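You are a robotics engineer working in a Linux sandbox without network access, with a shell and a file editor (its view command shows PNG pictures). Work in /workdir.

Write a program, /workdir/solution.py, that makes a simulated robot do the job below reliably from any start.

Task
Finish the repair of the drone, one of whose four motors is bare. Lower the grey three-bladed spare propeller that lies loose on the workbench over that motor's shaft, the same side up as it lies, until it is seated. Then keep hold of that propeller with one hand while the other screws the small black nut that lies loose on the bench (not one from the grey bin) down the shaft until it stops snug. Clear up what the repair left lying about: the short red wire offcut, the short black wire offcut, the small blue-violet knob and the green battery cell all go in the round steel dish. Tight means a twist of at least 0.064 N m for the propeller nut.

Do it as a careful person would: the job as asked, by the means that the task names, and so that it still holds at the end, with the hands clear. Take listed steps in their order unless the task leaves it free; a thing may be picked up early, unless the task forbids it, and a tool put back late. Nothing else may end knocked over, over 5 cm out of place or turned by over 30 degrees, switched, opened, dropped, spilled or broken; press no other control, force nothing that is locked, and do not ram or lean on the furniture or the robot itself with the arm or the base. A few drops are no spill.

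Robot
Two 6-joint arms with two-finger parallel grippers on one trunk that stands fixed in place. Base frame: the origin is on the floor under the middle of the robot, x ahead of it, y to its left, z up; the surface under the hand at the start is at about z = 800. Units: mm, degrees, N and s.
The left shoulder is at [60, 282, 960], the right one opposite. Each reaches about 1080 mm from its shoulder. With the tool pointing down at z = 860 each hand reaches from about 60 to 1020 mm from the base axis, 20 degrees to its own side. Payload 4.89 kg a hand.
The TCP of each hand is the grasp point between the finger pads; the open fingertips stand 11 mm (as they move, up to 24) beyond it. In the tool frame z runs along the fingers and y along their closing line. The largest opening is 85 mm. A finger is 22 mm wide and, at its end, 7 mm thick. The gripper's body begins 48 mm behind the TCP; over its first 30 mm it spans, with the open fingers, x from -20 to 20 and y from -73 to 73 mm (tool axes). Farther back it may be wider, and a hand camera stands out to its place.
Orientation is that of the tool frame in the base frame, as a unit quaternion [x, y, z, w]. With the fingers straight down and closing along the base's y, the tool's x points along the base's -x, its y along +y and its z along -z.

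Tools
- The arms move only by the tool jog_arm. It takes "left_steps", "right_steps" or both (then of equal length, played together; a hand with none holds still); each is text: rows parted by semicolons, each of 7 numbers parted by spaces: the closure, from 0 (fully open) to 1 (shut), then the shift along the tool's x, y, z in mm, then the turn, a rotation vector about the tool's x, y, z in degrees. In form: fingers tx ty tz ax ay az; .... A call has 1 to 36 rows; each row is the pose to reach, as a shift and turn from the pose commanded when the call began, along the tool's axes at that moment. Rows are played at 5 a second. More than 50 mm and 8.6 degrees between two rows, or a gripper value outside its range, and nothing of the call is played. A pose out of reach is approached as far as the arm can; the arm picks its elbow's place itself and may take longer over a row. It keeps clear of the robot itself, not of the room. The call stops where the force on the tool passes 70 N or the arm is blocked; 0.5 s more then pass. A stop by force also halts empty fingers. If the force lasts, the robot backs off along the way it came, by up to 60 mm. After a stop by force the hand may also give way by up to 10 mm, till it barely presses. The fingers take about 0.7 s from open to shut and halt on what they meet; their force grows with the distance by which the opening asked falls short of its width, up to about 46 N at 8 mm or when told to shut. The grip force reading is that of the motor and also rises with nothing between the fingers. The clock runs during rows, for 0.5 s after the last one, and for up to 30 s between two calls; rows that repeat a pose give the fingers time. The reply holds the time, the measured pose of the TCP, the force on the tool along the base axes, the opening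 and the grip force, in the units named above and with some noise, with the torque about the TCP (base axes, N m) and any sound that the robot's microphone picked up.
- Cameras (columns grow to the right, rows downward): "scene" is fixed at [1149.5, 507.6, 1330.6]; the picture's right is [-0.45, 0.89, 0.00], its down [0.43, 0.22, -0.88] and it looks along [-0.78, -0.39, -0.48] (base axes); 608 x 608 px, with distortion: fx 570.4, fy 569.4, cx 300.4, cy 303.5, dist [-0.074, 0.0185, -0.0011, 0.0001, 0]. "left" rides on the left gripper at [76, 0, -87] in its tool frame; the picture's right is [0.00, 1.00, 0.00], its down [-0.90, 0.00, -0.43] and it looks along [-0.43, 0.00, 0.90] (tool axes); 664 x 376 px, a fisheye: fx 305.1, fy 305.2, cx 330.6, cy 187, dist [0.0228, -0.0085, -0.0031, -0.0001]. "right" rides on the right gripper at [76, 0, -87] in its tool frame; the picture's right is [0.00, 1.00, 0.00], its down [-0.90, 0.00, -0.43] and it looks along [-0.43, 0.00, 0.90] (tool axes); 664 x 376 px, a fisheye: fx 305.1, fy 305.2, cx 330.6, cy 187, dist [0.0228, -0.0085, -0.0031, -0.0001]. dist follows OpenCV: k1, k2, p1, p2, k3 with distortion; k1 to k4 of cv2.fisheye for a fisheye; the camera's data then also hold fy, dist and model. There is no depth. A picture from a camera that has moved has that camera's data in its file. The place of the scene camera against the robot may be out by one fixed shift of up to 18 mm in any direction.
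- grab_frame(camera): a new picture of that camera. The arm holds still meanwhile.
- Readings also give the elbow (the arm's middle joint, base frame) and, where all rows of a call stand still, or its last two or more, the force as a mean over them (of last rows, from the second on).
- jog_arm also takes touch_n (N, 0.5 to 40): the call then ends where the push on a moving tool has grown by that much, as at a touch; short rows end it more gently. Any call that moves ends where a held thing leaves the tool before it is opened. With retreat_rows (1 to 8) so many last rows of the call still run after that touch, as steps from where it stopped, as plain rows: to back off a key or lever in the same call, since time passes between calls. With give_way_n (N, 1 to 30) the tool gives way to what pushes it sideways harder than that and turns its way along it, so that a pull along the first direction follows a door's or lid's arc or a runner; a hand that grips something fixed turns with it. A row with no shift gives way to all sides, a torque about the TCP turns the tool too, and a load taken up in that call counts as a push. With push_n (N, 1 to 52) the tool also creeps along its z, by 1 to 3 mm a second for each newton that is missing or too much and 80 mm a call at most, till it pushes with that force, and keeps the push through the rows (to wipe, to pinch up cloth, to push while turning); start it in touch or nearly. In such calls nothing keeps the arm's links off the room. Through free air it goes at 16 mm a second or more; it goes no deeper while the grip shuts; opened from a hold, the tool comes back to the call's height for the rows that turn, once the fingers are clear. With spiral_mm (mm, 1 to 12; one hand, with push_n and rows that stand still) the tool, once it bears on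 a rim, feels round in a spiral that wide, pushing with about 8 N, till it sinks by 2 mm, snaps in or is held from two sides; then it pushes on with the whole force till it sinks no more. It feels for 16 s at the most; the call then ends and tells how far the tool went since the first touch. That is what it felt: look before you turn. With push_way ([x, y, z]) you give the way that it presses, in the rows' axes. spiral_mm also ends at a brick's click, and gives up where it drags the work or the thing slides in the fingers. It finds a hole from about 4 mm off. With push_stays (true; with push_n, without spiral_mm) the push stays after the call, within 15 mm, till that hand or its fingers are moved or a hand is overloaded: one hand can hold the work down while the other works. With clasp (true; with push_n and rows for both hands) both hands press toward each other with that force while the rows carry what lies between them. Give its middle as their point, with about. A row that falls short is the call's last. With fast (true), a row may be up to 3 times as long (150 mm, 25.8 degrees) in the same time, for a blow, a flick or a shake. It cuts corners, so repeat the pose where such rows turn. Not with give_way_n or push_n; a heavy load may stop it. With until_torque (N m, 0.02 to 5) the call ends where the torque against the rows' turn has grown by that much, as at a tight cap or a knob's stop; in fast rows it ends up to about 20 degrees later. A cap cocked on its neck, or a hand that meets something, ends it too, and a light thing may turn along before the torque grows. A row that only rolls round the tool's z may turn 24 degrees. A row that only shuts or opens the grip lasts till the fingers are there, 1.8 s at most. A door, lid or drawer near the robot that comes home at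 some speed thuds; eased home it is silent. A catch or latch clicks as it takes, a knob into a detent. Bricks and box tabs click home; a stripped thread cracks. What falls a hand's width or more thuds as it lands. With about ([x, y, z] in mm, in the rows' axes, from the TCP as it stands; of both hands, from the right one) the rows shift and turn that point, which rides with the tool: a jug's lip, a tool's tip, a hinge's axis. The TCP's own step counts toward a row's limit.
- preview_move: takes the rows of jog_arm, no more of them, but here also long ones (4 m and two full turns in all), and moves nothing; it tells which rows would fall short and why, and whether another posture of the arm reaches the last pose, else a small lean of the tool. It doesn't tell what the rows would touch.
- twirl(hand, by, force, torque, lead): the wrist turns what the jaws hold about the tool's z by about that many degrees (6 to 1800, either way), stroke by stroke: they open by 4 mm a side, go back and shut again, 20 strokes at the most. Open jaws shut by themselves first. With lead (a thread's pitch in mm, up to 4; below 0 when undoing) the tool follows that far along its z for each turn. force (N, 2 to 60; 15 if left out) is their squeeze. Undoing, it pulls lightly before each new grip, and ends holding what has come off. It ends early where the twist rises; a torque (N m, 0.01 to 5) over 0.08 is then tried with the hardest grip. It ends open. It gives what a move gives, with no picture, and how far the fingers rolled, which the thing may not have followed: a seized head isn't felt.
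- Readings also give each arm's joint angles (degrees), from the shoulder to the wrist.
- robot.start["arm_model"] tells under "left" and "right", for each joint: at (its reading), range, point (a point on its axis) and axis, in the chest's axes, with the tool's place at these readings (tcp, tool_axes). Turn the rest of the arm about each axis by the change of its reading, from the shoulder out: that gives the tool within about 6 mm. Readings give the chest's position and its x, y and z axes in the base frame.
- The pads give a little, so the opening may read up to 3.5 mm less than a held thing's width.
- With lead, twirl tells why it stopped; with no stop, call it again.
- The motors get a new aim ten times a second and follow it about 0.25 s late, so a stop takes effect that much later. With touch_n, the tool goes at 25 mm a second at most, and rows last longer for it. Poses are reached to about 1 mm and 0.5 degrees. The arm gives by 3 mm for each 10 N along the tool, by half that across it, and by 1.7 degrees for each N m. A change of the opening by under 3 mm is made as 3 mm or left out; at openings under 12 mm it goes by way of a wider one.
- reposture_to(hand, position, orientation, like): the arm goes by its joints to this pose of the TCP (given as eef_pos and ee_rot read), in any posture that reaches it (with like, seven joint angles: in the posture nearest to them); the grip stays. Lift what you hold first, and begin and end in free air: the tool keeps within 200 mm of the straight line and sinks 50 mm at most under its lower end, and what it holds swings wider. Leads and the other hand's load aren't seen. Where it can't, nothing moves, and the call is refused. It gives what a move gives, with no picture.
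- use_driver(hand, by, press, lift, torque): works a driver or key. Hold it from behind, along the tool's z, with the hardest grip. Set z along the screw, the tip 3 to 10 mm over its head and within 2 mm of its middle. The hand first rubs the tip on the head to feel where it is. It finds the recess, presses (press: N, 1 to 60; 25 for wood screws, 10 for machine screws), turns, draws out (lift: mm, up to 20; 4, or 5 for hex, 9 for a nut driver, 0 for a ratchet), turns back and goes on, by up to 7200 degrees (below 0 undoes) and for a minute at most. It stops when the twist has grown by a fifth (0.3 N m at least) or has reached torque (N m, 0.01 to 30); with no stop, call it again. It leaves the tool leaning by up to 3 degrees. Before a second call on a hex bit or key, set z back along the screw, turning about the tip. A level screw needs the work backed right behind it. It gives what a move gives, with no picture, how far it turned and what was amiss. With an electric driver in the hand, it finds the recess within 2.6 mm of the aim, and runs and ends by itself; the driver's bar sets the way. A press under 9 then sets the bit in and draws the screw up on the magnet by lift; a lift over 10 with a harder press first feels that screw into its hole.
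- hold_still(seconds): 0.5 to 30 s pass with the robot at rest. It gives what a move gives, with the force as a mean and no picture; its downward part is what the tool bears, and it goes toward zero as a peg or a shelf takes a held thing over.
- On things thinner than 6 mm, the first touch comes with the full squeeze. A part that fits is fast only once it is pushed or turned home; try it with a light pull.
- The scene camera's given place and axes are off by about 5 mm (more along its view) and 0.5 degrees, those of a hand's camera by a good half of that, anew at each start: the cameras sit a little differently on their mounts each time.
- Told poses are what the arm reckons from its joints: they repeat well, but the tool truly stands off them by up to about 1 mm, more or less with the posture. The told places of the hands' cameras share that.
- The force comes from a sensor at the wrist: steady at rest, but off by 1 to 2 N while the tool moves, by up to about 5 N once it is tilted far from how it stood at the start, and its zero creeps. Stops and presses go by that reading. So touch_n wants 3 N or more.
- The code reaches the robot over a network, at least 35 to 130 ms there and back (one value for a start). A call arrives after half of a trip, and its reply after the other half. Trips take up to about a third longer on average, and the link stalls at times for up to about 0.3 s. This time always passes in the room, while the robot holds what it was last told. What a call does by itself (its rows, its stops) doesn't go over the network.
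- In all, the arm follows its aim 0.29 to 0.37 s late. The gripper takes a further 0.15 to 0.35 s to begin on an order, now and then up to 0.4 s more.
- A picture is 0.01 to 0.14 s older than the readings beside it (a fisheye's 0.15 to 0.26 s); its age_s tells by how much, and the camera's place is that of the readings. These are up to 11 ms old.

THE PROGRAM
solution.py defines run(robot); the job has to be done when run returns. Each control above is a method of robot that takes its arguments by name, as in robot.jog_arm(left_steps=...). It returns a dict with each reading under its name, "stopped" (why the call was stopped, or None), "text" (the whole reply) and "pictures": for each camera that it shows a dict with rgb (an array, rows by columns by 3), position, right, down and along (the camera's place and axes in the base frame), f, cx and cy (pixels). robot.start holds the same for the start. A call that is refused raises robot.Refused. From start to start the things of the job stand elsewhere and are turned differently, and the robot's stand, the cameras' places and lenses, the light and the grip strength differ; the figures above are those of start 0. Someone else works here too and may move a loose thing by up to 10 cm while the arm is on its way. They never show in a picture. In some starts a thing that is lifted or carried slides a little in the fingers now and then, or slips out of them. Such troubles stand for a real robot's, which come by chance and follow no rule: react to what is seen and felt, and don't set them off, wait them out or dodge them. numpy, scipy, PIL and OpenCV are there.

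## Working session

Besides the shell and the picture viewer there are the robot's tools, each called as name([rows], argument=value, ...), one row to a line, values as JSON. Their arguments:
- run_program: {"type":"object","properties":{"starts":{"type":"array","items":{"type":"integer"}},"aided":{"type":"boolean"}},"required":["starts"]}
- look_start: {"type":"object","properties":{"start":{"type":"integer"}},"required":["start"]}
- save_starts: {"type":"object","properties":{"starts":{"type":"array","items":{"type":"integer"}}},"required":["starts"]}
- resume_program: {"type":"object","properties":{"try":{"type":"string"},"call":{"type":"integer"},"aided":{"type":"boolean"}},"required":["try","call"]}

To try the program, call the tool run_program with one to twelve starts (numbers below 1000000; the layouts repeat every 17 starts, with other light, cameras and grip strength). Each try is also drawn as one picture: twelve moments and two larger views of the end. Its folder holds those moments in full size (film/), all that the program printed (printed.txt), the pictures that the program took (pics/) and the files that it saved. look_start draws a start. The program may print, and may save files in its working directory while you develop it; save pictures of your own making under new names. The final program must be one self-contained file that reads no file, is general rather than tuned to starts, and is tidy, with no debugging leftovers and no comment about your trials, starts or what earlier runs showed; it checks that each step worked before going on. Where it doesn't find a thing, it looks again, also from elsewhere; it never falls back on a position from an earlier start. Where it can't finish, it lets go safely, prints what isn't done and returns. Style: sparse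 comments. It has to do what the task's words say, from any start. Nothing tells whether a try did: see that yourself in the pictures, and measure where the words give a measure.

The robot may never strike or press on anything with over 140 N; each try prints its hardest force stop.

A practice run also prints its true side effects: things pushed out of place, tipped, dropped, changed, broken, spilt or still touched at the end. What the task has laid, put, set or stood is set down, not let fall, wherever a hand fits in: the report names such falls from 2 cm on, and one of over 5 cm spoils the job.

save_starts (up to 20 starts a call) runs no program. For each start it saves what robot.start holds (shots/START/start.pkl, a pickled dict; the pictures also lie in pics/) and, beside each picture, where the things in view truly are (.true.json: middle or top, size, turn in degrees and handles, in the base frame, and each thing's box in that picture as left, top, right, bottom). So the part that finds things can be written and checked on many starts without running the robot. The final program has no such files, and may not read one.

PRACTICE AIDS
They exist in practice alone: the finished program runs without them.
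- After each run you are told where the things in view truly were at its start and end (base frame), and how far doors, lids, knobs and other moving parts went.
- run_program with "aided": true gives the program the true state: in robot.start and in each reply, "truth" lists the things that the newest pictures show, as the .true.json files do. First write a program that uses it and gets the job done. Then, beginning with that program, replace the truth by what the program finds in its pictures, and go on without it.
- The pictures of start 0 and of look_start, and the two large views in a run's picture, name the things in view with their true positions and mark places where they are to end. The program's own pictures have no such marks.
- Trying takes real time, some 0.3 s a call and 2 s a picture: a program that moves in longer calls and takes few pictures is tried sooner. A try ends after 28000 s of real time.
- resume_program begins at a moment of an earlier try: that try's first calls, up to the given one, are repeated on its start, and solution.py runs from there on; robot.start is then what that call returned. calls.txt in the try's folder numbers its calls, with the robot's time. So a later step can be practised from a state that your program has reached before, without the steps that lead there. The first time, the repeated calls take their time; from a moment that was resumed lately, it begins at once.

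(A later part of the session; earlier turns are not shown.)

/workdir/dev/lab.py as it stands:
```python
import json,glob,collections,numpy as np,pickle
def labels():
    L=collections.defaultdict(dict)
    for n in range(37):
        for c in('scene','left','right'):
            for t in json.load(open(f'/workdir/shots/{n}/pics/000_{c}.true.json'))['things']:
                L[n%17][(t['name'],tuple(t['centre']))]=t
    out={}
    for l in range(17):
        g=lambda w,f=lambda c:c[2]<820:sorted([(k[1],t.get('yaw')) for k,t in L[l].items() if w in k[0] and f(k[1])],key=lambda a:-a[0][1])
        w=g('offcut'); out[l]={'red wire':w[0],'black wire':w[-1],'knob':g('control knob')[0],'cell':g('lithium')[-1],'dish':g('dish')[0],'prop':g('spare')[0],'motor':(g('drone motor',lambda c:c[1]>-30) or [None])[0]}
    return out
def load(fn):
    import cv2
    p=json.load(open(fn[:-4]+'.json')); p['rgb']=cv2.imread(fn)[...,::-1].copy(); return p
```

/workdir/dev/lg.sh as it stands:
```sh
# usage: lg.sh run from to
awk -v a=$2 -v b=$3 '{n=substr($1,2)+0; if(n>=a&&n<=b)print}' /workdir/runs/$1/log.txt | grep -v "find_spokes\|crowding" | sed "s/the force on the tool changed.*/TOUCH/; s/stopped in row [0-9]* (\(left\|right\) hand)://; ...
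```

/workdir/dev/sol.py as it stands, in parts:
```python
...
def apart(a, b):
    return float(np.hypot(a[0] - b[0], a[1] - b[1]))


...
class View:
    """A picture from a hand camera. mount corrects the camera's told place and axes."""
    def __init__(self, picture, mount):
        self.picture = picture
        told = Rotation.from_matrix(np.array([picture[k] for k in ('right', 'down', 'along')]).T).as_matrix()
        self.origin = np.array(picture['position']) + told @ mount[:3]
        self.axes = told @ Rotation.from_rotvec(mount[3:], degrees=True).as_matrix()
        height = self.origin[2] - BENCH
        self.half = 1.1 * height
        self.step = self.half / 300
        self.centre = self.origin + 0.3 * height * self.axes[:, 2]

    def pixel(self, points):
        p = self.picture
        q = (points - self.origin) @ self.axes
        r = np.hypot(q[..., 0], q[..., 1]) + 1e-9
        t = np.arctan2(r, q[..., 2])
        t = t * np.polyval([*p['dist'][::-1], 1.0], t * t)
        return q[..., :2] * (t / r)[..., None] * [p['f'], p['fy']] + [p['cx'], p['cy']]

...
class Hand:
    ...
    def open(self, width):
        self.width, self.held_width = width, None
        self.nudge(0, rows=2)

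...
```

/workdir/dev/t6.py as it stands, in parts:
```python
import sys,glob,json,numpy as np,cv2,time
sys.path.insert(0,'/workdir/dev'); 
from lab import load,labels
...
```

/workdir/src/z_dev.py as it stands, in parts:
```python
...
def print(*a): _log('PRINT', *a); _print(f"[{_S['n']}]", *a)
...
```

```bash
cd /workdir && sh dev/lg.sh 021_start16 157 256 150 | grep -v "find_shaft_top\|find_rotor" | head -70; echo; sh dev/lg.sh 021_start4 126 175 170 | grep -v "find_dish"; sh dev/lg.sh 021_start4 240 258 170 | grep -v "find_dish"
```

```text
[158 698s]   r  [687.2, 43.4, 873.4] F [0.6, 2.8, -0.4] op 39.7
[163 707s] TRUTH [('eller nut', 751, 77, 879, 132.0, 180)]
[167 715s]   l  [751.3, 78.1, 914.7] F [0.2, 0.4, -0.7] op 20.5
[168 717s]   l t6 [751.2, 78.4, 905.8] F [0.5, 0.2, -0.7] op 20.5
[169 719s]   l  [750.6, 77.8, 907.5] F [0.8, -0.2, 0.2] op 0.0  the held thing left the tool
[170 721s]   l  [750.5, 77.7, 907.5] F [0.7, 0.3, -0.7] op 16.1
[170 721s] nut_is_on_shaft () -> False
[173 724s] TRUTH [('propeller', 769, 78, 873, 64.0, 0), ('eller nut', 753, 79, 879, 123.0, 180), ('eller nut', 701, -109, 879, 180.0, 0), ('propeller'
[188 744s] PRINT screw down the nut: the left hand did not get there (out of reach)
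[191 750s]   l  [751.2, 77.4, 915.1] F [0.6, 0.4, -0.3] op 20.1
[192 752s]   l t6 [751.5, 78.1, 905.2] F [0.6, 0.0, -0.5] op 20.1
[193 753s]   l  [751.5, 78.2, 907.6] F [0.3, 1.1, 4.6] op 0.0
[194 755s]   l  [751.4, 78.2, 907.6] F [0.6, 0.4, -0.6] op 16.1
[194 755s] nut_is_on_shaft () -> False
[197 758s] TRUTH [('propeller', 767, 77, 873, 65.0, 0), ('eller nut', 751, 77, 879, 123.0, 180), ('propeller', 692, -98, 873, -180.0, 0)]
[212 779s] PRINT screw down the nut: the left hand did not get there (out of reach)
[215 784s]   l  [751.8, 78.2, 915.1] F [0.8, 0.2, -0.3] op 20.1
[216 786s]   l t6 [751.3, 77.9, 904.8] F [0.8, 0.2, -0.7] op 20.1
[217 788s]   l  [751.3, 77.9, 905.1] F [0.8, 0.0, -0.7] op 8.7
[218 789s]   l  [751.2, 77.8, 905.1] F [0.8, 0.2, -0.6] op 16.1
[218 789s] nut_is_on_shaft () -> True
[220 794s]   r  [664.0, 23.2, 898.1] F [0.5, 3.0, -0.5] op 39.7
[221 796s]   r  [687.4, 44.4, 873.3] F [0.4, 2.8, -0.5] op 39.7
[222 798s]   r  [687.3, 44.4, 873.4] F [2.5, 2.1, -0.3] op 15.5
[223 801s]   l twirl [751.2, 78.1, 907.5] F [1.2, 0.1, -0.4] op 0.0 fingers rolled: 0.0 strokes: 0 stopped: the grip shut on nothing
[223 801s] PRINT screw down the nut: the grip shut on nothing
[225 804s]   r  [687.3, 44.2, 873.4] F [0.6, 2.9, -0.5] op 40.0
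[229 812s] TRUTH [('propeller', 767, 77, 873, 67.0, 0), ('eller nut', 750, 77, 879, 118.0, 180), ('eller nut', 700, -111, 879, -180.0, 0)]
[233 819s]   l  [751.2, 77.8, 915.6] F [1.0, 0.2, -0.2] op 19.5
[234 821s]   l t6 [751.0, 77.8, 905.0] F [0.9, 0.4, -0.5] op 19.5
[235 823s]   l  [750.3, 77.5, 907.6] F [1.2, 0.2, 0.9] op 0.0  the held thing left the tool
[236 825s]   l  [750.3, 77.5, 907.6] F [1.1, 0.3, -0.6] op 16.1
[236 825s] nut_is_on_shaft () -> False
[239 828s] TRUTH [('propeller', 769, 78, 873, 65.0, 0), ('eller nut', 753, 78, 879, 123.0, 180), ('eller nut', 701, -108, 879, 180.0, 0)]
[254 849s] PRINT screw down the nut: the left hand did not get there (out of reach)
[255 850s] PRINT NOT DONE: screw down the nut
[255 850s] attempt (screw down the nut,nut) -> False

[127 401s]   r  [387.8, -75.9, 874.5] F [-0.4, -0.5, -0.6] op 22.4
[129 404s]   r t8 [387.6, -76.8, 832.5] F [-0.3, 0.3, -0.3] op 22.4
[130 405s]   r t8 [386.7, -75.3, 828.2] F [0.0, -0.1, -0.1] op 22.4
[131 407s]   r t4 [387.8, -76.1, 823.9] F [-0.9, -0.2, -0.1] op 22.4  TOUCH
[132 409s]   r  [387.8, -76.0, 824.1] F [-0.4, -0.3, 0.2] op 4.6
[133 411s]   r  [387.3, -76.4, 869.5] F [-0.2, -0.3, -1.1] op 4.6
[133 411s] roomiest () -> ([ 372.6  -334.28  838.1 ],yaw90/lean-0)
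[134 413s]   r  [492.9, -213.3, 871.2] F [-0.7, -0.3, -0.8] op 0.0 heard: thud  the held thing left the tool
[134 413s] PRINT put the red wire in the dish: it slipped out of the fingers
[137 417s] TRUTH [('re offcut', 460, -125, 802, 31.0, 180)]
[139 420s] lies_in_dish (red wire) -> False
[146 431s] agreed (red wire) -> S([ 458.68 -125.14  802.3 ] a31 s3.00)
[146 431s] roomiest () -> ([ 447.54 -131.84  824.54],yaw31/lean0)
[148 437s]   r  [446.8, -131.3, 873.9] F [-0.8, 0.1, -0.3] op 22.4
[150 440s]   r t8 [447.4, -131.7, 833.3] F [-1.0, -0.4, -0.5] op 22.4
[151 441s]   r t8 [447.6, -131.5, 828.2] F [-0.4, 0.0, -0.5] op 22.4
[152 443s]   r t4 [447.2, -132.4, 823.9] F [-0.8, 0.0, -0.5] op 22.4  TOUCH
[153 445s]   r  [447.2, -132.4, 824.1] F [-0.5, 0.0, 0.0] op 4.6
[154 447s]   r  [447.8, -132.1, 869.2] F [-0.5, 0.1, -1.0] op 4.6
[154 447s] roomiest () -> ([ 372.6 -335.1  838.1],yaw90/lean0)
[155 449s]   r  [463.7, -263.9, 871.6] F [-0.7, 0.1, -0.9] op 0.0  the held thing left the tool
[155 449s] PRINT put the red wire in the dish: it slipped out of the fingers
[158 453s] TRUTH [('re offcut', 544, -180, 802, -166.0, 0)]
[160 456s] lies_in_dish (red wire) -> False
[167 467s] agreed (red wire) -> S([ 542.33 -180.13  802.3 ] a15 s3.00)
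[167 467s] roomiest () -> ([ 529.76 -183.43  824.54],yaw-0/lean0)
[169 472s]   r  [529.4, -183.8, 874.6] F [-0.7, 0.0, -0.1] op 22.4
[171 475s]   r t8 [529.5, -184.0, 832.5] F [-0.4, 0.3, -0.1] op 22.4
[172 476s]   r t8 [529.7, -182.9, 827.1] F [-0.5, -0.4, -0.8] op 22.4
[173 478s]   r t4 [529.8, -183.0, 824.1] F [-0.4, 0.0, -0.6] op 22.4  TOUCH
[174 480s]   r  [529.7, -183.0, 824.2] F [-1.1, 0.2, -0.7] op 4.6
[175 482s]   r  [530.2, -183.6, 869.7] F [-0.9, -0.3, -1.3] op 4.6
[175 482s] roomiest () -> ([ 372.6  -334.13  838.21],yaw90/lean-0)
[241 595s]   r  [322.4, -94.2, 877.4] F [-0.7, -0.6, -0.9] op 33.1
[243 598s]   r t8 [322.3, -93.9, 836.1] F [-0.7, 0.0, -1.1] op 33.1
[244 599s]   r t8 [322.5, -93.9, 831.4] F [-0.8, 0.0, -0.8] op 33.1
[245 601s]   r t6 [323.4, -94.0, 827.0] F [-0.9, 0.1, -1.0] op 33.1
[246 602s]   r  [323.3, -94.0, 827.0] F [-1.1, -0.2, -0.6] op 17.9
[247 605s]   r  [322.0, -93.9, 873.6] F [-0.5, -0.2, -2.0] op 17.9
[247 605s] roomiest () -> ([ 401.6  -343.26  841.  ],yaw90/lean0)
[248 606s]   r  [420.5, -205.3, 874.3] F [-0.9, -0.2, -0.6] op 0.0  the held thing left the tool
[248 606s] PRINT put the cell in the dish: it slipped out of the fingers
[251 610s] TRUTH [('hium cell', 421, -176, 809, 169.0, 179)]
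[253 613s] lies_in_dish (cell) -> False
```

```bash
cd /workdir && sh dev/lg.sh 021_start9 155 168 170 | grep -v "find_dish"; sh dev/lg.sh 021_start9 220 234 170 | grep -v "find_dish"; echo; sh dev/lg.sh 021_start9 33 45 170; echo; sh dev/lg.sh 021_start6 190 202 170;  echo; sh dev/lg.sh 021_start10 212 222 170; echo;  sh dev/lg.sh 021_start15 168 184 170
```

```text
[156 496s]   r t8 [458.8, -58.2, 832.2] F [0.4, 1.2, 0.4] op 22.4
[157 497s]   r t8 [458.6, -59.1, 828.0] F [0.9, 0.6, -0.6] op 22.4
[158 499s]   r t4 [458.6, -58.9, 824.4] F [1.5, 0.1, 0.0] op 22.4  TOUCH
[159 501s]   r  [458.6, -59.0, 824.6] F [0.9, 0.2, 0.7] op 4.5
[160 503s]   r  [458.5, -58.8, 869.0] F [1.3, 0.7, -0.1] op 4.5
[160 503s] roomiest () -> ([ 426.12 -290.08  838.6 ],yaw-90/lean0)
[161 507s]   r  [426.1, -290.0, 871.9] F [1.0, 0.4, 0.0] op 0.0  the held thing left the tool
[161 507s] PRINT put the red wire in the dish: it slipped out of the fingers
[164 511s] TRUTH [('re offcut', 420, -254, 816, -172.0, 180)]
[164 511s] lies_in_dish (red wire) -> True
[164 511s] attempt (put the red wire in the dish,red wire) -> True
[220 609s]   r  [394.3, -114.2, 878.2] F [0.0, 0.8, 0.2] op 33.2
[222 612s]   r t8 [394.2, -115.0, 835.6] F [0.8, 0.2, 0.3] op 33.2
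[223 614s]   r t8 [394.5, -114.3, 830.9] F [0.9, 0.9, 0.3] op 33.2
[224 615s]   r t6 [394.7, -114.7, 828.2] F [0.3, 1.2, 1.0] op 33.2
[225 617s]   r  [394.6, -114.6, 828.2] F [0.4, 1.1, 1.5] op 17.8
[226 620s]   r  [394.2, -114.2, 872.3] F [0.5, 0.5, -1.3] op 17.8
[226 620s] roomiest () -> ([ 455.12 -299.32  842.2 ],yaw-90/lean-0)
[227 622s]   r  [427.9, -217.1, 875.5] F [0.3, 0.9, -0.5] op 0.0  the held thing left the tool
[227 622s] PRINT put the cell in the dish: it slipped out of the fingers
[230 625s] TRUTH [('hium cell', 422, -195, 809, -115.0, 32)]
[232 628s] lies_in_dish (cell) -> False

[34 64s] find_rotor () -> S([357.17 313.88 805.  ] a80 s0.55)
[34 64s] find_rotor () -> S([356.44 314.   805.  ] a81 s0.59)
[36 73s] find_rotor () -> S([358.96 313.12 805.  ] a80 s0.50)
[39 81s] find_rotor () -> S([360.18 318.85 805.  ] a82 s0.55)
[39 81s] find_hub () -> S([358.22 312.7  808.  ] a0 s0.47)
[39 81s] find_hub () -> S([358.62 313.07 808.  ] a0 s0.33)
[39 81s] find_hub () -> S([357.78 314.76 808.  ] a0 s0.40)
[39 81s] agreed (propeller) -> S([358.21 313.51 808.  ] a-39 s3.00)
[39 81s] roomiest () -> ([357.1  314.96 828.39],yaw127/lean30)
[42 93s] PRINT fit the propeller: the left hand did not get there (out of reach)
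[44 95s] find_rotor () -> S([356.3  313.61 805.  ] a82 s0.57)
[44 95s] find_rotor () -> S([356.38 313.41 805.  ] a81 s0.60)

[195 533s] agreed (cell) -> S([411.77 -45.12 809.  ] a42 s3.00)
[195 533s] roomiest () -> ([411.77 -45.12 827.67],yaw42/lean0)
[197 539s]   r  [411.9, -44.8, 877.9] F [0.4, 0.2, 0.2] op 33.3
[198 539s] PRINT put the cell in the dish: it has been moved

[218 542s] PRINT put the cell in the dish: the right hand did not get there (out of reach)
[221 545s] PRINT put the cell in the dish: the right hand did not get there (out of reach)

[169 466s] agreed (knob) -> S([ 392.62 -153.2   809.  ] a1 s3.00)
[169 466s] roomiest () -> ([ 392.62 -153.2   827.67],yaw36/lean0)
[171 472s]   r  [392.1, -153.4, 877.7] F [0.0, 1.0, 0.6] op 35.9
[173 475s]   r t8 [392.8, -153.3, 835.5] F [-0.5, 1.0, 0.7] op 35.9
[174 476s]   r t8 [392.7, -153.3, 832.1] F [-0.6, 0.8, 0.5] op 35.9
[175 478s]   r t6 [392.6, -153.5, 827.0] F [0.1, 0.0, 0.7] op 35.9
[176 479s]   r  [392.6, -153.5, 827.0] F [0.3, 0.1, 0.6] op 0.0
[177 481s]   r  [392.6, -153.5, 827.0] F [0.2, 0.2, 0.8] op 14.0
[177 481s] PRINT put the knob in the dish: the fingers did not close on it
[180 484s] TRUTH [('trol knob', 363, -210, 810, -56.0, 0)]
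```

```bash
cd /workdir && python3 - <<'E'
import json,glob
seen=set()
for f in sorted(glob.glob('shots/*/pics/000_*.true.json')):
    for t in json.load(open(f))['things']:
        if ('nut' in t['name'] or 'spare' in t['name'] or 'bin' in t['name']) and (t['name'],t['centre'][2]) not in seen:
            seen.add((t['name'],t['centre'][2])); print(f,t)
E
ls runs/021_start16/film runs/021_start16/pics | head -30; cat > dev/crop.py <<'E'
import sys,glob,json,numpy as np,cv2
sys.path.insert(0,'/workdir/dev')
from lab import load
from sol import *
def pics(run,side=None):
    return sorted(glob.glob(f'/workdir/runs/{run}/pics/*_{side or "*t"}.png'))
def crops(run,side,P,half,px=200,near=160,lo=0,hi=9999):
    out=[]
    for fn in pics(run,side):
        k=int(fn.split('/')[-1].split('_')[0]); p=load(fn)
        if lo<=k<=hi and apart(p['position'],P)<near:
            v=View(p,np.zeros(6)); u=v.pixel(np.array(P,float)); s=half*305/np.linalg.norm(v.origin-P)
            if not(0<u[0]<664 and 0<u[1]<376): continue
            M=np.array([[px/2/s,0,px/2-u[0]*px/2/s],[0,px/2/s,px/2-u[1]*px/2/s]])
            im=cv2.warpAffine(p['rgb'],M,(px,px),flags=cv2.INTER_CUBIC)[...,::-1].copy()
            cv2.putText(im,str(k),(2,14),0,.5,(0,0,255),1); out.append(im)
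    return out
def sheet(ims,fn,n=6):
    ims=ims+[ims[0]*0]*(-len(ims)%n); cv2.imwrite('/workdir/v/'+fn,np.vstack([np.hstack(ims[i:i+n]) for i in range(0,len(ims),n)]))
E
python3 - <<'E'
import sys; sys.path.insert(0,'/workdir/dev')
from crop import *
a=crops('021_start16','left',[570,47,803],14,near=135)
print(len(a)); sheet(a[:18],'nut16.png')
E
```

```text
shots/0/pics/000_left.true.json {'name': 'clockwise spare propeller', 'centre': [481.0, 427.0, 805.0], 'size': [157.0, 148.0, 10.0], 'yaw': -15.0, 'tilt': 0, 'foot_top_z': [800.0, 810.0], 'box': [391, -50, 536, 84]}
shots/0/pics/000_left.true.json {'name': 'propeller nut', 'centre': [701.0, -110.0, 879.0], 'size': [10.0, 9.0, 7.0], 'yaw': 180.0, 'tilt': 0, 'foot_top_z': [876.0, 883.0], 'box': [58, 191, 65, 198]}
shots/32/pics/000_left.true.json {'name': 'propeller nut', 'centre': [520.0, 0.0, 803.0], 'size': [10.0, 9.0, 7.0], 'yaw': 180.0, 'tilt': 0, 'foot_top_z': [800.0, 807.0], 'box': [231, 90, 241, 100]}
runs/021_start16/film:
00_0s.png
01_30s.png
02_54s.png
03_89s.png
04_114s.png
05_157s.png
06_208s.png
07_275s.png
08_438s.png
09_694s.png
10_855s.png
11_1029s.png

runs/021_start16/pics:
000_left.json
000_left.png
000_right.json
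000_right.png
000_scene.json
000_scene.png
003_left.json
003_left.png
006_left.json
006_left.png
010_right.json
010_right.png
012_right.json
012_right.png
014_right.json
20
```

View /workdir/v/nut16.png

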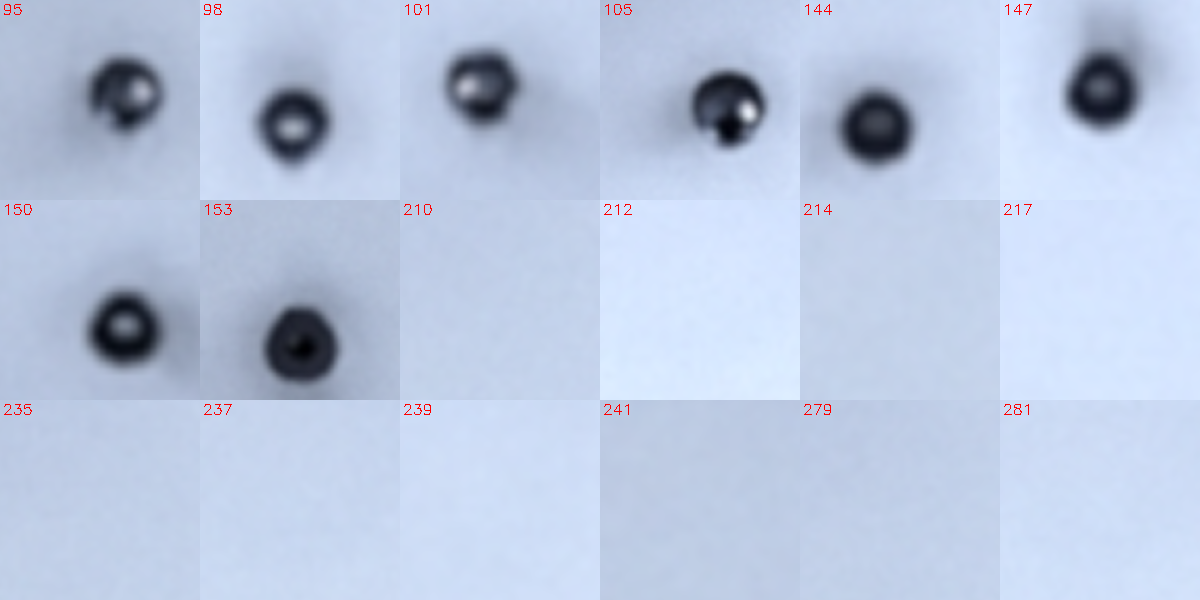

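```bash
cd /workdir && for s in 4 6 9 10 11 12 13 14 15; do echo == $s; sh dev/lg.sh 021_start$s 45 140 150 | grep "aim_\|push_n\|snap\|twirl\|t6 \[[78].*\(TOUCH\|89[0-9]\.\|90[0-9]\.\)\| r  \[.*op 1[0-9]\.\|fit the\|PRINT" | grep -v "82[0-9]\.\|83[0-9]\." | sed 's/the left tool went since the first touch//; s/fingers rolled//' | cut -c1-125; done
```

```text
== 4
[51 106s] aim_hub () -> [-9.93  0.96 18.41]
[54 113s]   l t6 [701.4, -22.8, 911.8] F [0.5, -1.5, 0.1] op 13.3  TOUCH
[55 115s]   l {'push_n': 8} [701.4, -22.8, 911.8] F [-0.4, -1.6, 8.8] op 13.3
[56 130s]   l {'push_n': 8, 'spiral_mm': 3} [701.2, -20.5, 897.6] F [-0.8, -1.3, 0.7] op 12.9 : [0.1, 2.2, -14
[62 137s]   l  [700.7, -20.0, 896.5] F [-5.3, 0.3, 25.7] op 12.9 heard: snap
[70 148s] attempt (fit the propeller,propeller) -> True
[91 190s]   r  [634.9, -48.8, 874.0] F [-1.2, -0.6, -1.4] op 15.6
[94 192s] aim_nut () -> [ 0.2  0.  27.1]
[99 202s]   l t6 [701.9, -21.5, 907.1] F [0.8, -0.2, 0.3] op 8.0  TOUCH
[100 264s]   l twirl [702.4, -20.9, 904.4] F [0.5, 0.8, 0.8] op 14.1 : 1010.0 strokes: 7
[102 326s]   l twirl [702.6, -20.5, 903.0] F [-0.6, 0.2, -0.4] op 14.1 : 900.0 strokes: 6
[104 361s]   l twirl [702.3, -20.7, 902.1] F [-0.5, -0.3, -0.6] op 14.1 : 230.0 strokes: 4 stopped: the twist at the wrist ro
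[134 413s] PRINT put the red wire in the dish: it slipped out of the fingers
== 6
[51 109s] aim_hub () -> [-9.81 -0.62 18.02]
[55 120s]   l t6 [750.7, 27.7, 898.0] F [0.4, 0.8, 2.6] op 13.2
[61 127s]   l  [750.4, 28.2, 896.7] F [-2.1, 1.8, 27.6] op 13.2 heard: snap
[69 138s] attempt (fit the propeller,propeller) -> True
[90 181s]   r  [684.2, -0.3, 873.9] F [1.6, -1.8, -1.1] op 15.5
[93 184s] aim_nut () -> [-0.7  0.  27.4]
[98 194s]   l t6 [751.2, 27.8, 907.6] F [-0.2, -2.2, 5.3] op 9.2
[99 260s]   l twirl [751.3, 27.4, 906.8] F [0.2, 0.3, -0.3] op 15.5 : 1010.0 strokes: 7
[101 329s]   l twirl [751.3, 27.7, 904.8] F [0.1, 0.6, -0.3] op 14.9 : 721.0 strokes: 7
[103 378s]   l twirl [751.9, 27.6, 902.9] F [-0.1, 0.5, 0.5] op 15.2 : 446.0 strokes: 5 stopped: the twist at the wrist rose 
== 9
[52 120s] PRINT fit the propeller: the left hand did not get there (out of reach)
[62 147s] PRINT fit the propeller: the left hand did not get there (out of reach)
[81 190s] aim_hub () -> [-9.74 -0.64 17.71]
[87 202s]   l t6 [701.2, -23.2, 911.7] F [1.5, -1.2, 1.6] op 13.3  TOUCH
[88 204s]   l {'push_n': 8} [701.1, -23.1, 911.7] F [0.1, -0.9, 8.4] op 13.3
[89 220s]   l {'push_n': 8, 'spiral_mm': 3} [700.9, -21.1, 897.5] F [0.5, -1.4, 2.8] op 12.9 : [-0.1, 2.0, -14
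[93 225s]   l  [700.4, -21.0, 896.5] F [-1.8, -0.7, 19.1] op 12.9 heard: snap
[101 236s] attempt (fit the propeller,propeller) -> True
[122 280s]   r  [632.2, -43.9, 874.0] F [0.5, 0.9, 2.4] op 15.7
[125 283s] aim_nut () -> [ 1.3  0.  28.1]
[128 290s]   l t6 [702.1, -23.1, 908.5] F [0.2, -0.8, 1.7] op 8.0  TOUCH
[129 354s]   l twirl [701.1, -23.0, 906.0] F [0.3, -0.4, 0.7] op 14.0 : 1010.0 strokes: 7
[131 417s]   l twirl [701.6, -22.6, 904.4] F [0.0, 0.0, 0.5] op 14.0 : 900.0 strokes: 6
[133 453s]   l twirl [701.6, -22.7, 902.7] F [0.0, -0.5, 0.8] op 14.0 : 252.0 strokes: 4 stopped: the twist at the wrist rose
== 10
[52 110s] aim_hub () -> [-9.57 -0.16 18.28]
[57 122s]   l t6 [751.4, 27.7, 898.0] F [0.5, 1.6, 2.7] op 12.9
[61 126s]   l  [751.1, 27.8, 896.8] F [-2.6, 2.4, 18.0] op 12.9 heard: snap
[69 137s] attempt (fit the propeller,propeller) -> True
[90 180s]   r  [687.2, -4.9, 873.3] F [1.7, -2.8, -0.6] op 15.6
[93 182s] aim_nut () -> [-0.1  0.  27.3]
[99 194s]   l t6 [752.0, 26.8, 907.7] F [-0.3, 0.4, 3.9] op 9.3
[100 258s]   l twirl [752.0, 27.4, 905.6] F [0.8, 0.1, -0.8] op 14.7 : 1010.0 strokes: 7
[102 320s]   l twirl [752.6, 27.6, 903.1] F [0.7, 0.0, -0.9] op 14.7 : 900.0 strokes: 6
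[104 357s]   l twirl [752.0, 27.4, 902.6] F [0.2, -0.2, -0.9] op 15.3 : 278.0 strokes: 4 stopped: the twist at the wrist rose
== 11
[53 110s] aim_hub () -> [-9.65  0.03 18.55]
[57 121s]   l t6 [750.9, 28.0, 898.5] F [1.7, 0.7, 1.6] op 13.1
[62 126s]   l  [750.7, 27.8, 897.1] F [-1.9, 1.5, 22.7] op 13.1 heard: snap
[70 137s] attempt (fit the propeller,propeller) -> True
[91 181s]   r  [685.5, -2.5, 873.5] F [-3.6, -1.4, 3.0] op 15.6
[94 183s] aim_nut () -> [-0.4  0.  27. ]
[100 195s]   l t6 [751.5, 27.3, 907.1] F [-0.5, 0.3, 3.9] op 8.1
[101 258s]   l twirl [751.8, 27.0, 904.9] F [0.6, 0.5, -0.5] op 14.0 : 1010.0 strokes: 7
[103 320s]   l twirl [751.6, 27.3, 904.3] F [1.0, 0.5, 0.0] op 14.0 : 900.0 strokes: 6
[105 356s]   l twirl [752.0, 27.2, 902.6] F [0.6, 0.4, -0.2] op 14.0 : 253.0 strokes: 4 stopped: the twist at the wrist rose 
== 12
[51 106s] aim_hub () -> [-10.52   0.13  17.61]
[56 116s]   l t6 [700.8, 26.7, 911.4] F [0.6, 0.1, 1.3] op 13.3  TOUCH
[57 118s]   l {'push_n': 8} [700.7, 26.8, 911.4] F [0.0, 0.2, 8.4] op 13.3
[58 132s]   l {'push_n': 8, 'spiral_mm': 3} [701.5, 29.2, 897.4] F [-0.3, 0.2, 1.2] op 13.0 : [0.6, 2.2, -14.0
[64 138s]   l  [700.7, 29.1, 896.0] F [-4.6, 1.5, 26.5] op 13.0 heard: snap
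[72 148s] attempt (fit the propeller,propeller) -> True
[93 191s]   r  [637.4, -4.8, 873.5] F [-0.5, -1.9, 0.0] op 15.1
[96 194s] aim_nut () -> [ 0.7  0.  27.3]
[102 205s]   l t6 [702.1, 27.6, 907.7] F [0.9, -0.3, 0.7] op 9.4  TOUCH
[103 267s]   l twirl [701.9, 28.2, 905.7] F [0.4, 0.4, 0.3] op 14.8 : 1010.0 strokes: 7
[105 328s]   l twirl [701.8, 27.7, 903.3] F [0.2, -0.5, 0.3] op 14.8 : 900.0 strokes: 6
[107 364s]   l twirl [702.0, 27.9, 903.3] F [0.7, -0.5, -0.1] op 15.1 : 256.0 strokes: 4 stopped: the twist at the wrist rose
== 13
[53 111s] aim_hub () -> [-10.02  -0.24  18.12]
[57 122s]   l t6 [800.9, 28.8, 897.9] F [-0.5, -0.6, 2.9] op 13.2
[72 144s]   l t6 [801.2, 28.1, 900.6] F [-0.6, 0.0, 1.0] op 7.5  TOUCH
[80 152s]   l  [800.9, 28.0, 898.9] F [-7.6, 2.0, 33.5] op 7.5 heard: snap
[86 160s] attempt (fit the propeller,propeller) -> True
[108 205s]   r  [735.8, -2.2, 874.0] F [2.2, -1.1, 1.2] op 15.5
[111 207s] aim_nut () -> [-0.3  0.  27.1]
[114 214s]   l t6 [801.5, 27.6, 907.0] F [0.0, -0.3, 0.2] op 8.0  TOUCH
[115 276s]   l twirl [801.6, 27.9, 905.5] F [-0.3, -0.5, -0.1] op 14.0 : 1010.0 strokes: 7
[117 338s]   l twirl [801.6, 28.3, 902.5] F [-0.2, 0.4, 0.0] op 14.0 : 900.0 strokes: 6
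[119 373s]   l twirl [801.7, 28.4, 903.4] F [-0.1, -0.2, -0.3] op 14.0 : 229.0 strokes: 4 stopped: the twist at the wrist ros
== 14
[52 114s] aim_hub () -> [-9.81 -0.18 18.02]
[58 126s]   l t6 [702.0, -23.0, 912.0] F [0.1, 0.1, 1.4] op 13.3  TOUCH
[59 128s]   l {'push_n': 8} [702.0, -22.9, 912.0] F [-0.6, -0.1, 6.7] op 13.3
[60 134s]   l {'push_n': 8, 'spiral_mm': 3} [702.5, -19.0, 898.4] F [-0.2, -0.3, 2.1] op 13.3 : [0.4, 3.7, -13
[66 141s]   l  [701.7, -19.1, 896.8] F [-5.0, 1.3, 26.3] op 13.3 heard: snap
[74 152s] attempt (fit the propeller,propeller) -> True
[98 203s]   r  [636.7, -47.0, 873.6] F [1.2, -0.2, -1.9] op 16.1
[101 206s] aim_nut () -> [-1.1  0.  27.3]
[107 218s]   l t6 [702.1, -18.7, 907.5] F [-0.2, -0.3, 0.5] op 8.0  TOUCH
[108 281s]   l twirl [703.0, -19.7, 905.6] F [0.5, -0.8, 0.0] op 14.0 : 1010.0 strokes: 7
[110 343s]   l twirl [701.8, -19.5, 903.2] F [0.1, -0.3, 0.1] op 14.0 : 900.0 strokes: 6
[112 379s]   l twirl [701.5, -19.1, 902.0] F [0.7, -0.1, 0.0] op 14.3 : 227.0 strokes: 4 stopped: the twist at the wrist rose
== 15
[52 108s] aim_hub () -> [-10.14  -0.04  18.17]
[58 122s]   l t6 [701.6, 28.5, 898.3] F [0.8, -2.7, 2.2] op 13.2
[62 126s]   l  [701.2, 28.3, 897.1] F [-1.1, -2.1, 19.2] op 13.2 heard: snap
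[70 137s] attempt (fit the propeller,propeller) -> True
[91 180s]   r  [636.3, -3.1, 873.7] F [0.9, -1.8, 0.8] op 15.7
[94 183s] aim_nut () -> [-0.5  0.  28. ]
[98 191s]   l t6 [702.0, 28.2, 908.3] F [-2.2, -0.9, 4.5] op 8.1
[99 254s]   l twirl [702.8, 28.0, 905.6] F [-0.4, -0.6, 0.0] op 14.0 : 1010.0 strokes: 7
[101 316s]   l twirl [701.9, 28.1, 904.0] F [-0.6, -0.6, -0.3] op 14.0 : 900.0 strokes: 6
[103 353s]   l twirl [702.4, 28.3, 902.6] F [-0.7, -0.4, 0.0] op 14.0 : 228.0 strokes: 4 stopped: the twist at the wrist rose
```

```bash
cd /workdir; cat src/a_head.py; cat src/b_see.py
```

```text
"""Fits the spare propeller and its nut to the drone, then clears the leftovers into the dish."""
import itertools
from collections import namedtuple
from functools import cached_property

import cv2
import numpy as np
from scipy import ndimage, optimize
from scipy.spatial.transform import Rotation

BENCH = 800.0
UP = np.array([0.0, 0.0, 1.0])
MOTOR_TOP = BENCH + 67.5
SHAFT_TOP = BENCH + 84.5
HUB_HEIGHT = 8.0
DISH_RIM = BENCH + 30.0
DISH_RADIUS = 64.0
DISH_FLOOR = BENCH + 14.0
FLOOR_RADIUS = 53.7
TALLEST = BENCH + 90.0

Kind = namedtuple('Kind', 'colour height length thickness')
KINDS = {
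    'nut': Kind('dark', 2.0, (7, 16), (5.5, 13)),
    'red wire': Kind('red', 2.3, (32, 50), (3, 8.5)),
    'black wire': Kind('dark', 2.3, (32, 50), (3, 8.5)),
    'knob': Kind('violet', 9.0, (15, 36), (14, 27)),
    'cell': Kind('green', 9.0, (54, 82), (13, 27)),
}
Sighting = namedtuple('Sighting', 'place angle score')


class Trouble(Exception):
    """A step cannot go on."""


class Slipped(Trouble):
    """The hand has lost what it held."""


def heading(degrees):
    a = np.radians(degrees)
    return np.stack([np.cos(a), np.sin(a), np.zeros_like(a)], -1)


def bearing(vector):
    return float(np.degrees(np.arctan2(vector[1], vector[0])))


def wrap(degrees, period=360.0):
    return (degrees + period / 2) % period - period / 2


def at_height(place, z):
    return np.array([place[0], place[1], z], float)


def apart(a, b):
    return float(np.hypot(a[0] - b[0], a[1] - b[1]))


def pointing_down(yaw=0.0, lean=0.0):
    """Tool axes, fingers down; lean tips the wrist away from the camera's side."""
    turn = Rotation.from_euler('z', yaw, degrees=True).as_matrix()
    tip = Rotation.from_euler('y', lean, degrees=True).as_matrix()
    return turn @ np.diag([-1.0, 1.0, -1.0]) @ tip


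# ---------------------------------------------------------------- seeing

class View:
    """A picture from a hand camera. mount corrects the camera's told place and axes."""

    def __init__(self, picture, mount):
        self.picture = picture
        told = Rotation.from_matrix(np.array([picture[k] for k in ('right', 'down', 'along')]).T).as_matrix()
        self.origin = np.array(picture['position']) + told @ mount[:3]
        self.axes = told @ Rotation.from_rotvec(mount[3:], degrees=True).as_matrix()
        height = self.origin[2] - BENCH
        self.half = 1.1 * height
        self.step = self.half / 300
        self.centre = self.origin + 0.3 * height * self.axes[:, 2]

    def pixel(self, points):
        p = self.picture
        q = (points - self.origin) @ self.axes
        r = np.hypot(q[..., 0], q[..., 1]) + 1e-9
        t = np.arctan2(r, q[..., 2])
        t = t * np.polyval([*p['dist'][::-1], 1.0], t * t)
        return q[..., :2] * (t / r)[..., None] * [p['f'], p['fy']] + [p['cx'], p['cy']]

    def slide(self, points, z):
        """Where the lines of sight through the points cross the height z."""
        rays = points - self.origin
        return self.origin + rays * ((z - self.origin[2]) / rays[..., 2:])

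    def plan(self, centre, half, step, z):
        """The picture as a plan at the height z (rows along x), and where it holds anything."""
        ticks = np.arange(-half, half + 1e-6, step)
        x, y = np.meshgrid(centre[0] + ticks, centre[1] + ticks, indexing='ij')
        uv = self.pixel(np.stack([x, y, np.full_like(x, z)], -1)).astype(np.float32)
        rgb = np.asarray(self.picture['rgb'])
        seen = ((uv > 2) & (uv < np.array(rgb.shape[1::-1]) - 3)).all(-1)
        image = cv2.remap(rgb, uv[..., 0], uv[..., 1], cv2.INTER_CUBIC, borderMode=cv2.BORDER_REPLICATE)
        return image.astype(np.float32), seen

    @cached_property
    def tint(self):
        """The plan of the bench with colours as shares of the bare bench's; 0 out of view."""
        image, seen = self.plan(self.centre, self.half, self.step, BENCH)
        image = cv2.GaussianBlur(image, (0, 0), 0.7)
        light = image.mean(2)
        usual = np.median(image[seen & (light >= np.percentile(light[seen], 55))], axis=0)
        share = image / usual
        smooth = cv2.morphologyEx(share.mean(2), cv2.MORPH_GRADIENT, np.ones((7, 7))) < 0.13
        bare = (seen & smooth & (share.min(2) > 0.6) & (np.ptp(share, axis=2) < 0.12)).astype(np.float32)
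        spread = 15 / self.step
        weight = cv2.GaussianBlur(bare, (0, 0), spread)[..., None] + 0.002
        local = (cv2.GaussianBlur(share * bare[..., None], (0, 0), spread) + 0.002) / weight
        return share / local * seen[..., None]

    @cached_property
    def colours(self):
        r, g, b = np.moveaxis(self.tint, 2, 0)
        return {
            'red': r - np.maximum(g, b) > 0.14,
            'green': (g - r > 0.14) & (g - b > 0.04),
            'violet': (b - np.maximum(r, g) > 0.16) & (np.abs(g - r) < 0.35 * (b - r)),
            'dark': (self.tint.max(2) < 0.62) & (np.ptp(self.tint, axis=2) < 0.16),
        }

    @cached_property
    def open_bench(self):
        """Distance to the edge of the bare bench; below 0 where the bench is hidden."""
        light = cv2.GaussianBlur(self.tint.mean(2), (0, 0), 1.0)
        relief = cv2.morphologyEx(light, cv2.MORPH_GRADIENT, np.ones((3, 3)))
        taken = (relief > 0.055) | (np.abs(light - 1) > 0.2) | (np.ptp(self.tint, axis=2) > 0.12)
        taken = cv2.morphologyEx(patches(taken, 40 / self.step ** 2), cv2.MORPH_CLOSE, disc(7 / self.step))
        taken = 1 - patches(taken == 0, 3000 / self.step ** 2)
        return (cv2.distanceTransform(1 - taken, cv2.DIST_L2, 3)
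                - cv2.distanceTransform(taken, cv2.DIST_L2, 3)) * self.step

    def room(self, points):
        """Free room round points that have bare bench behind them."""
        cells = (self.slide(points, BENCH)[..., :2] - self.centre[:2] + self.half) / self.step
        room = ndimage.map_coordinates(self.open_bench, np.moveaxis(cells, -1, 0), order=1, cval=-50)
        nearness = (self.origin[2] - points[..., 2]) / (self.origin[2] - BENCH)
        return np.where(nearness > 0.1, room * nearness, -50)

    def place_of(self, cell, z):
        return self.slide(at_height(self.centre[:2] - self.half + np.asarray(cell) * self.step, BENCH), z)

    def steep(self, place):
        return apart(place, self.origin) < self.origin[2] - place[2]

    def things(self, name):
        """Blobs of this kind's colour and size that lie by themselves on the bench."""
        kind = KINDS[name]
        mask = cv2.morphologyEx(self.colours[kind.colour].astype(np.uint8), cv2.MORPH_CLOSE,
                                disc(1.5 / self.step))
        count, labels, stats, _ = cv2.connectedComponentsWithStats(mask)
        plain = (np.abs(self.tint.mean(2) - 1) < 0.25) & (np.ptp(self.tint, axis=2) < 0.12)
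        found = []
        for k in range(1, count):
            if not 30 < stats[k, cv2.CC_STAT_AREA] * self.step ** 2 < 2200:
                continue
            blob = ndimage.binary_fill_holes(labels == k)
            cells = np.argwhere(blob)
            axis = np.linalg.eigh(np.cov(cells.T))[1][:, 1]
            length = (np.ptp(cells @ axis) + 1) * self.step
            thickness = len(cells) * self.step ** 2 / length
            place = self.place_of(cells.mean(0), BENCH + kind.height)
            if (kind.length[0] < length < kind.length[1] and kind.thickness[0] < thickness < kind.thickness[1]
                    and self.steep(place)):
                away = cv2.distanceTransform((~blob).astype(np.uint8), cv2.DIST_L2, 3) * self.step
                alone = plain[(away > 3) & (away < 10)].mean()
                if alone > 0.6:
                    found.append(Sighting(place, bearing(axis), alone))
        return found


def disc(radius):
    n = 2 * max(1, int(round(radius))) + 1
    return cv2.getStructuringElement(cv2.MORPH_ELLIPSE, (n, n))


def patches(mask, least):
    """The parts of a mask that have at least so many cells."""
    _, labels, stats, _ = cv2.connectedComponentsWithStats(mask.astype(np.uint8))
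    return (mask & (stats[labels, cv2.CC_STAT_AREA] >= least)).astype(np.uint8)


def square(half, step):
    ticks = np.arange(-int(half / step), int(half / step) + 1) * step
    return np.meshgrid(ticks, ticks, indexing='ij')


def correlate(image, kernel):
    return cv2.filter2D(image.astype(np.float32), -1, kernel.astype(np.float32))


def summit(scores, centre, half, step, z):
    """The best place within half of the middle of a square map of scores, and its score."""
    rim = int(round((len(scores) - 1) / 2 - half / step))
    inner = scores[rim:-rim, rim:-rim]
    i, j = np.array(np.unravel_index(np.argmax(inner), inner.shape)) + rim
    top = scores[i, j]
    sides = np.array([[scores[i - 1, j], scores[i + 1, j]], [scores[i, j - 1], scores[i, j + 1]]])
    nudge = 0.5 * (sides[:, 0] - sides[:, 1]) / np.minimum(sides.sum(1) - 2 * top, -1e-9)
    cell = np.array([i, j]) + np.clip(nudge, -1, 1) - (len(scores) - 1) / 2
    return at_height(centre[:2] + cell * step, z), float(top)


def slopes(view, centre, half, step, z, faint):
    """Brightness gradients as complex numbers, levelled to about 1 where well above faint."""
    image, seen = view.plan(centre, half, step, z)
    gx, gy = np.gradient(cv2.GaussianBlur(image.mean(2), (0, 0), 1.0) / step)
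    return (gx + 1j * gy) / (np.hypot(gx, gy) + faint) * seen


def doubled(field):
    return field * field / (np.abs(field) + 1e-9)


def agreement(field, kernel):
    return correlate(field.real, kernel.real) + correlate(field.imag, kernel.imag)


def find_circles(view, centre, half, rings, step=0.2, faint=20):
    """Edges on one upright axis, each (radius, z, 1 if brighter outside, -1 if darker, 0 if either)."""
    reach = max(ring[0] for ring in rings) + 6 * step
    x, y = square(reach, step)
    outward = np.exp(1j * np.arctan2(y, x))
    scores = 0
    for radius, z, sign in rings:
        field = slopes(view, centre, half + reach, step, z, faint)
        band = np.exp(-0.5 * ((np.hypot(x, y) - radius) / (1.5 * step)) ** 2)
        kernel = outward * band / band.sum()
        scores += sign * agreement(field, kernel) if sign else agreement(doubled(field), doubled(kernel))
    place, score = summit(scores / len(rings), centre, half, step, rings[0][1])
    return Sighting(place, 0.0, score)


def find_rotor(views, centre, half, z, step=2.0):
    """The outline of three blades at the height z."""
    field = sum(doubled(slopes(view, centre, half + 90, step, z, 3)) for view in views) / len(views)
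    x, y = square(86, step)
    best = Sighting(centre, 0.0, -1.0)
    for angle in np.arange(0, 120, 1.25 * step):
        scores = []
        for blade in np.radians(angle + np.array([0, 120, 240])):
            along, across = x * np.cos(blade) + y * np.sin(blade), y * np.cos(blade) - x * np.sin(blade)
            edge = np.abs(across) - np.interp(along, [20, 35, 55, 80], [7.5, 8.7, 8, 6])
            outline = np.exp(-0.5 * (edge / 1.3) ** 2) * ((along > 20) & (along < 80))
            scores.append(agreement(field, -np.exp(2j * blade) * outline / outline.sum()))
        place, score = summit((np.mean(scores, 0) + np.min(scores, 0)) / 2, centre, half, step, z)
        if score > best.score:
            best = Sighting(place, float(angle), score)
    return best


def find_spokes(view, centre, half, step=0.3):
    """The six bright spokes on top of a bare motor."""
    image, seen = view.plan(centre, half + 20, step, MOTOR_TOP)
    light = image.mean(2) / np.percentile(np.asarray(view.picture['rgb']), 75)
    light = np.minimum(light, 1.0) * seen
    x, y = square(19, step)
    best = Sighting(centre, 0.0, -1.0)
    for angle in np.arange(0, 60, 10 * step):
        scores = 0
        for spoke in np.radians(angle + np.arange(0, 360, 60)):
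            along, across = x * np.cos(spoke) + y * np.sin(spoke), y * np.cos(spoke) - x * np.sin(spoke)
            ridge = (1 - (across / 0.9) ** 2) * np.exp(-0.5 * (across / 0.9) ** 2) * ((along > 7.5) & (along < 15))
            ridge -= np.abs(ridge) * ridge.sum() / np.abs(ridge).sum()
            scores += np.sqrt(np.maximum(correlate(light, ridge / np.abs(ridge).sum()), 0)) / 6
        place, score = summit(scores, centre, half, step, MOTOR_TOP)
        if score > best.score:
            best = Sighting(place, float(angle), score)
    return best


def find_dish(view, centre, half):
    return find_circles(view, centre, half, [(DISH_RADIUS, DISH_RIM, 0), (FLOOR_RADIUS, DISH_FLOOR, 0)], 1.0, 5)


def find_hub(view, centre, half, faint=20):
    return find_circles(view, centre, half, [(6.85, centre[2], 0), (2.5, centre[2], 0)], faint=faint)


def find_shaft_top(view, centre, half):
    return find_circles(view, centre, half, [(2.4, SHAFT_TOP, -1)], faint=60)


def spot(view, name, near, within):
    """The named thing, if the view shows it that near to a place."""
    if name in KINDS:
        found = [thing for thing in view.things(name) if apart(thing.place, near) < within]
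        return min(found, key=lambda thing: apart(thing.place, near), default=None)
    if name == 'motor':
        best, least = find_spokes(view, near, within, 0.3 if within < 30 else 0.6), 0.28
    elif name == 'propeller':
        best, least = find_rotor([view], near, within, BENCH + 5, 1.0 if within < 30 else 2.0), 0.38
    else:
        best, least = find_dish(view, near, within), 0.4
    return best if best.score > least else None


def nut_in_fingers(view, place, axes, depth):
    """Where along the tool's x the held nut darkens the gap between the pads, and how clearly."""
    x = np.arange(-20, 20, 0.1)
    points = place + np.stack(np.meshgrid(x, [-1.0, 0.0, 1.0], [depth], indexing='ij'), -1)[:, :, 0] @ axes.T
    uv = view.pixel(points).astype(np.float32)
    rgb = np.asarray(view.picture['rgb'])
    light = cv2.remap(rgb, uv[..., 0], uv[..., 1], cv2.INTER_CUBIC).mean((1, 2)) / np.percentile(rgb, 75)
    rise = ndimage.gaussian_filter1d(light, 6, order=1) * 20
    middles, halves = np.meshgrid(np.arange(-9, 9, 0.1), np.arange(5.5, 7.3, 0.1))
    near, far = np.interp(middles + halves, x, rise), -np.interp(middles - halves, x, rise)
    best = np.argmax(near + far)
    return float(middles.flat[best]), float(min(near.flat[best], far.flat[best]))
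```

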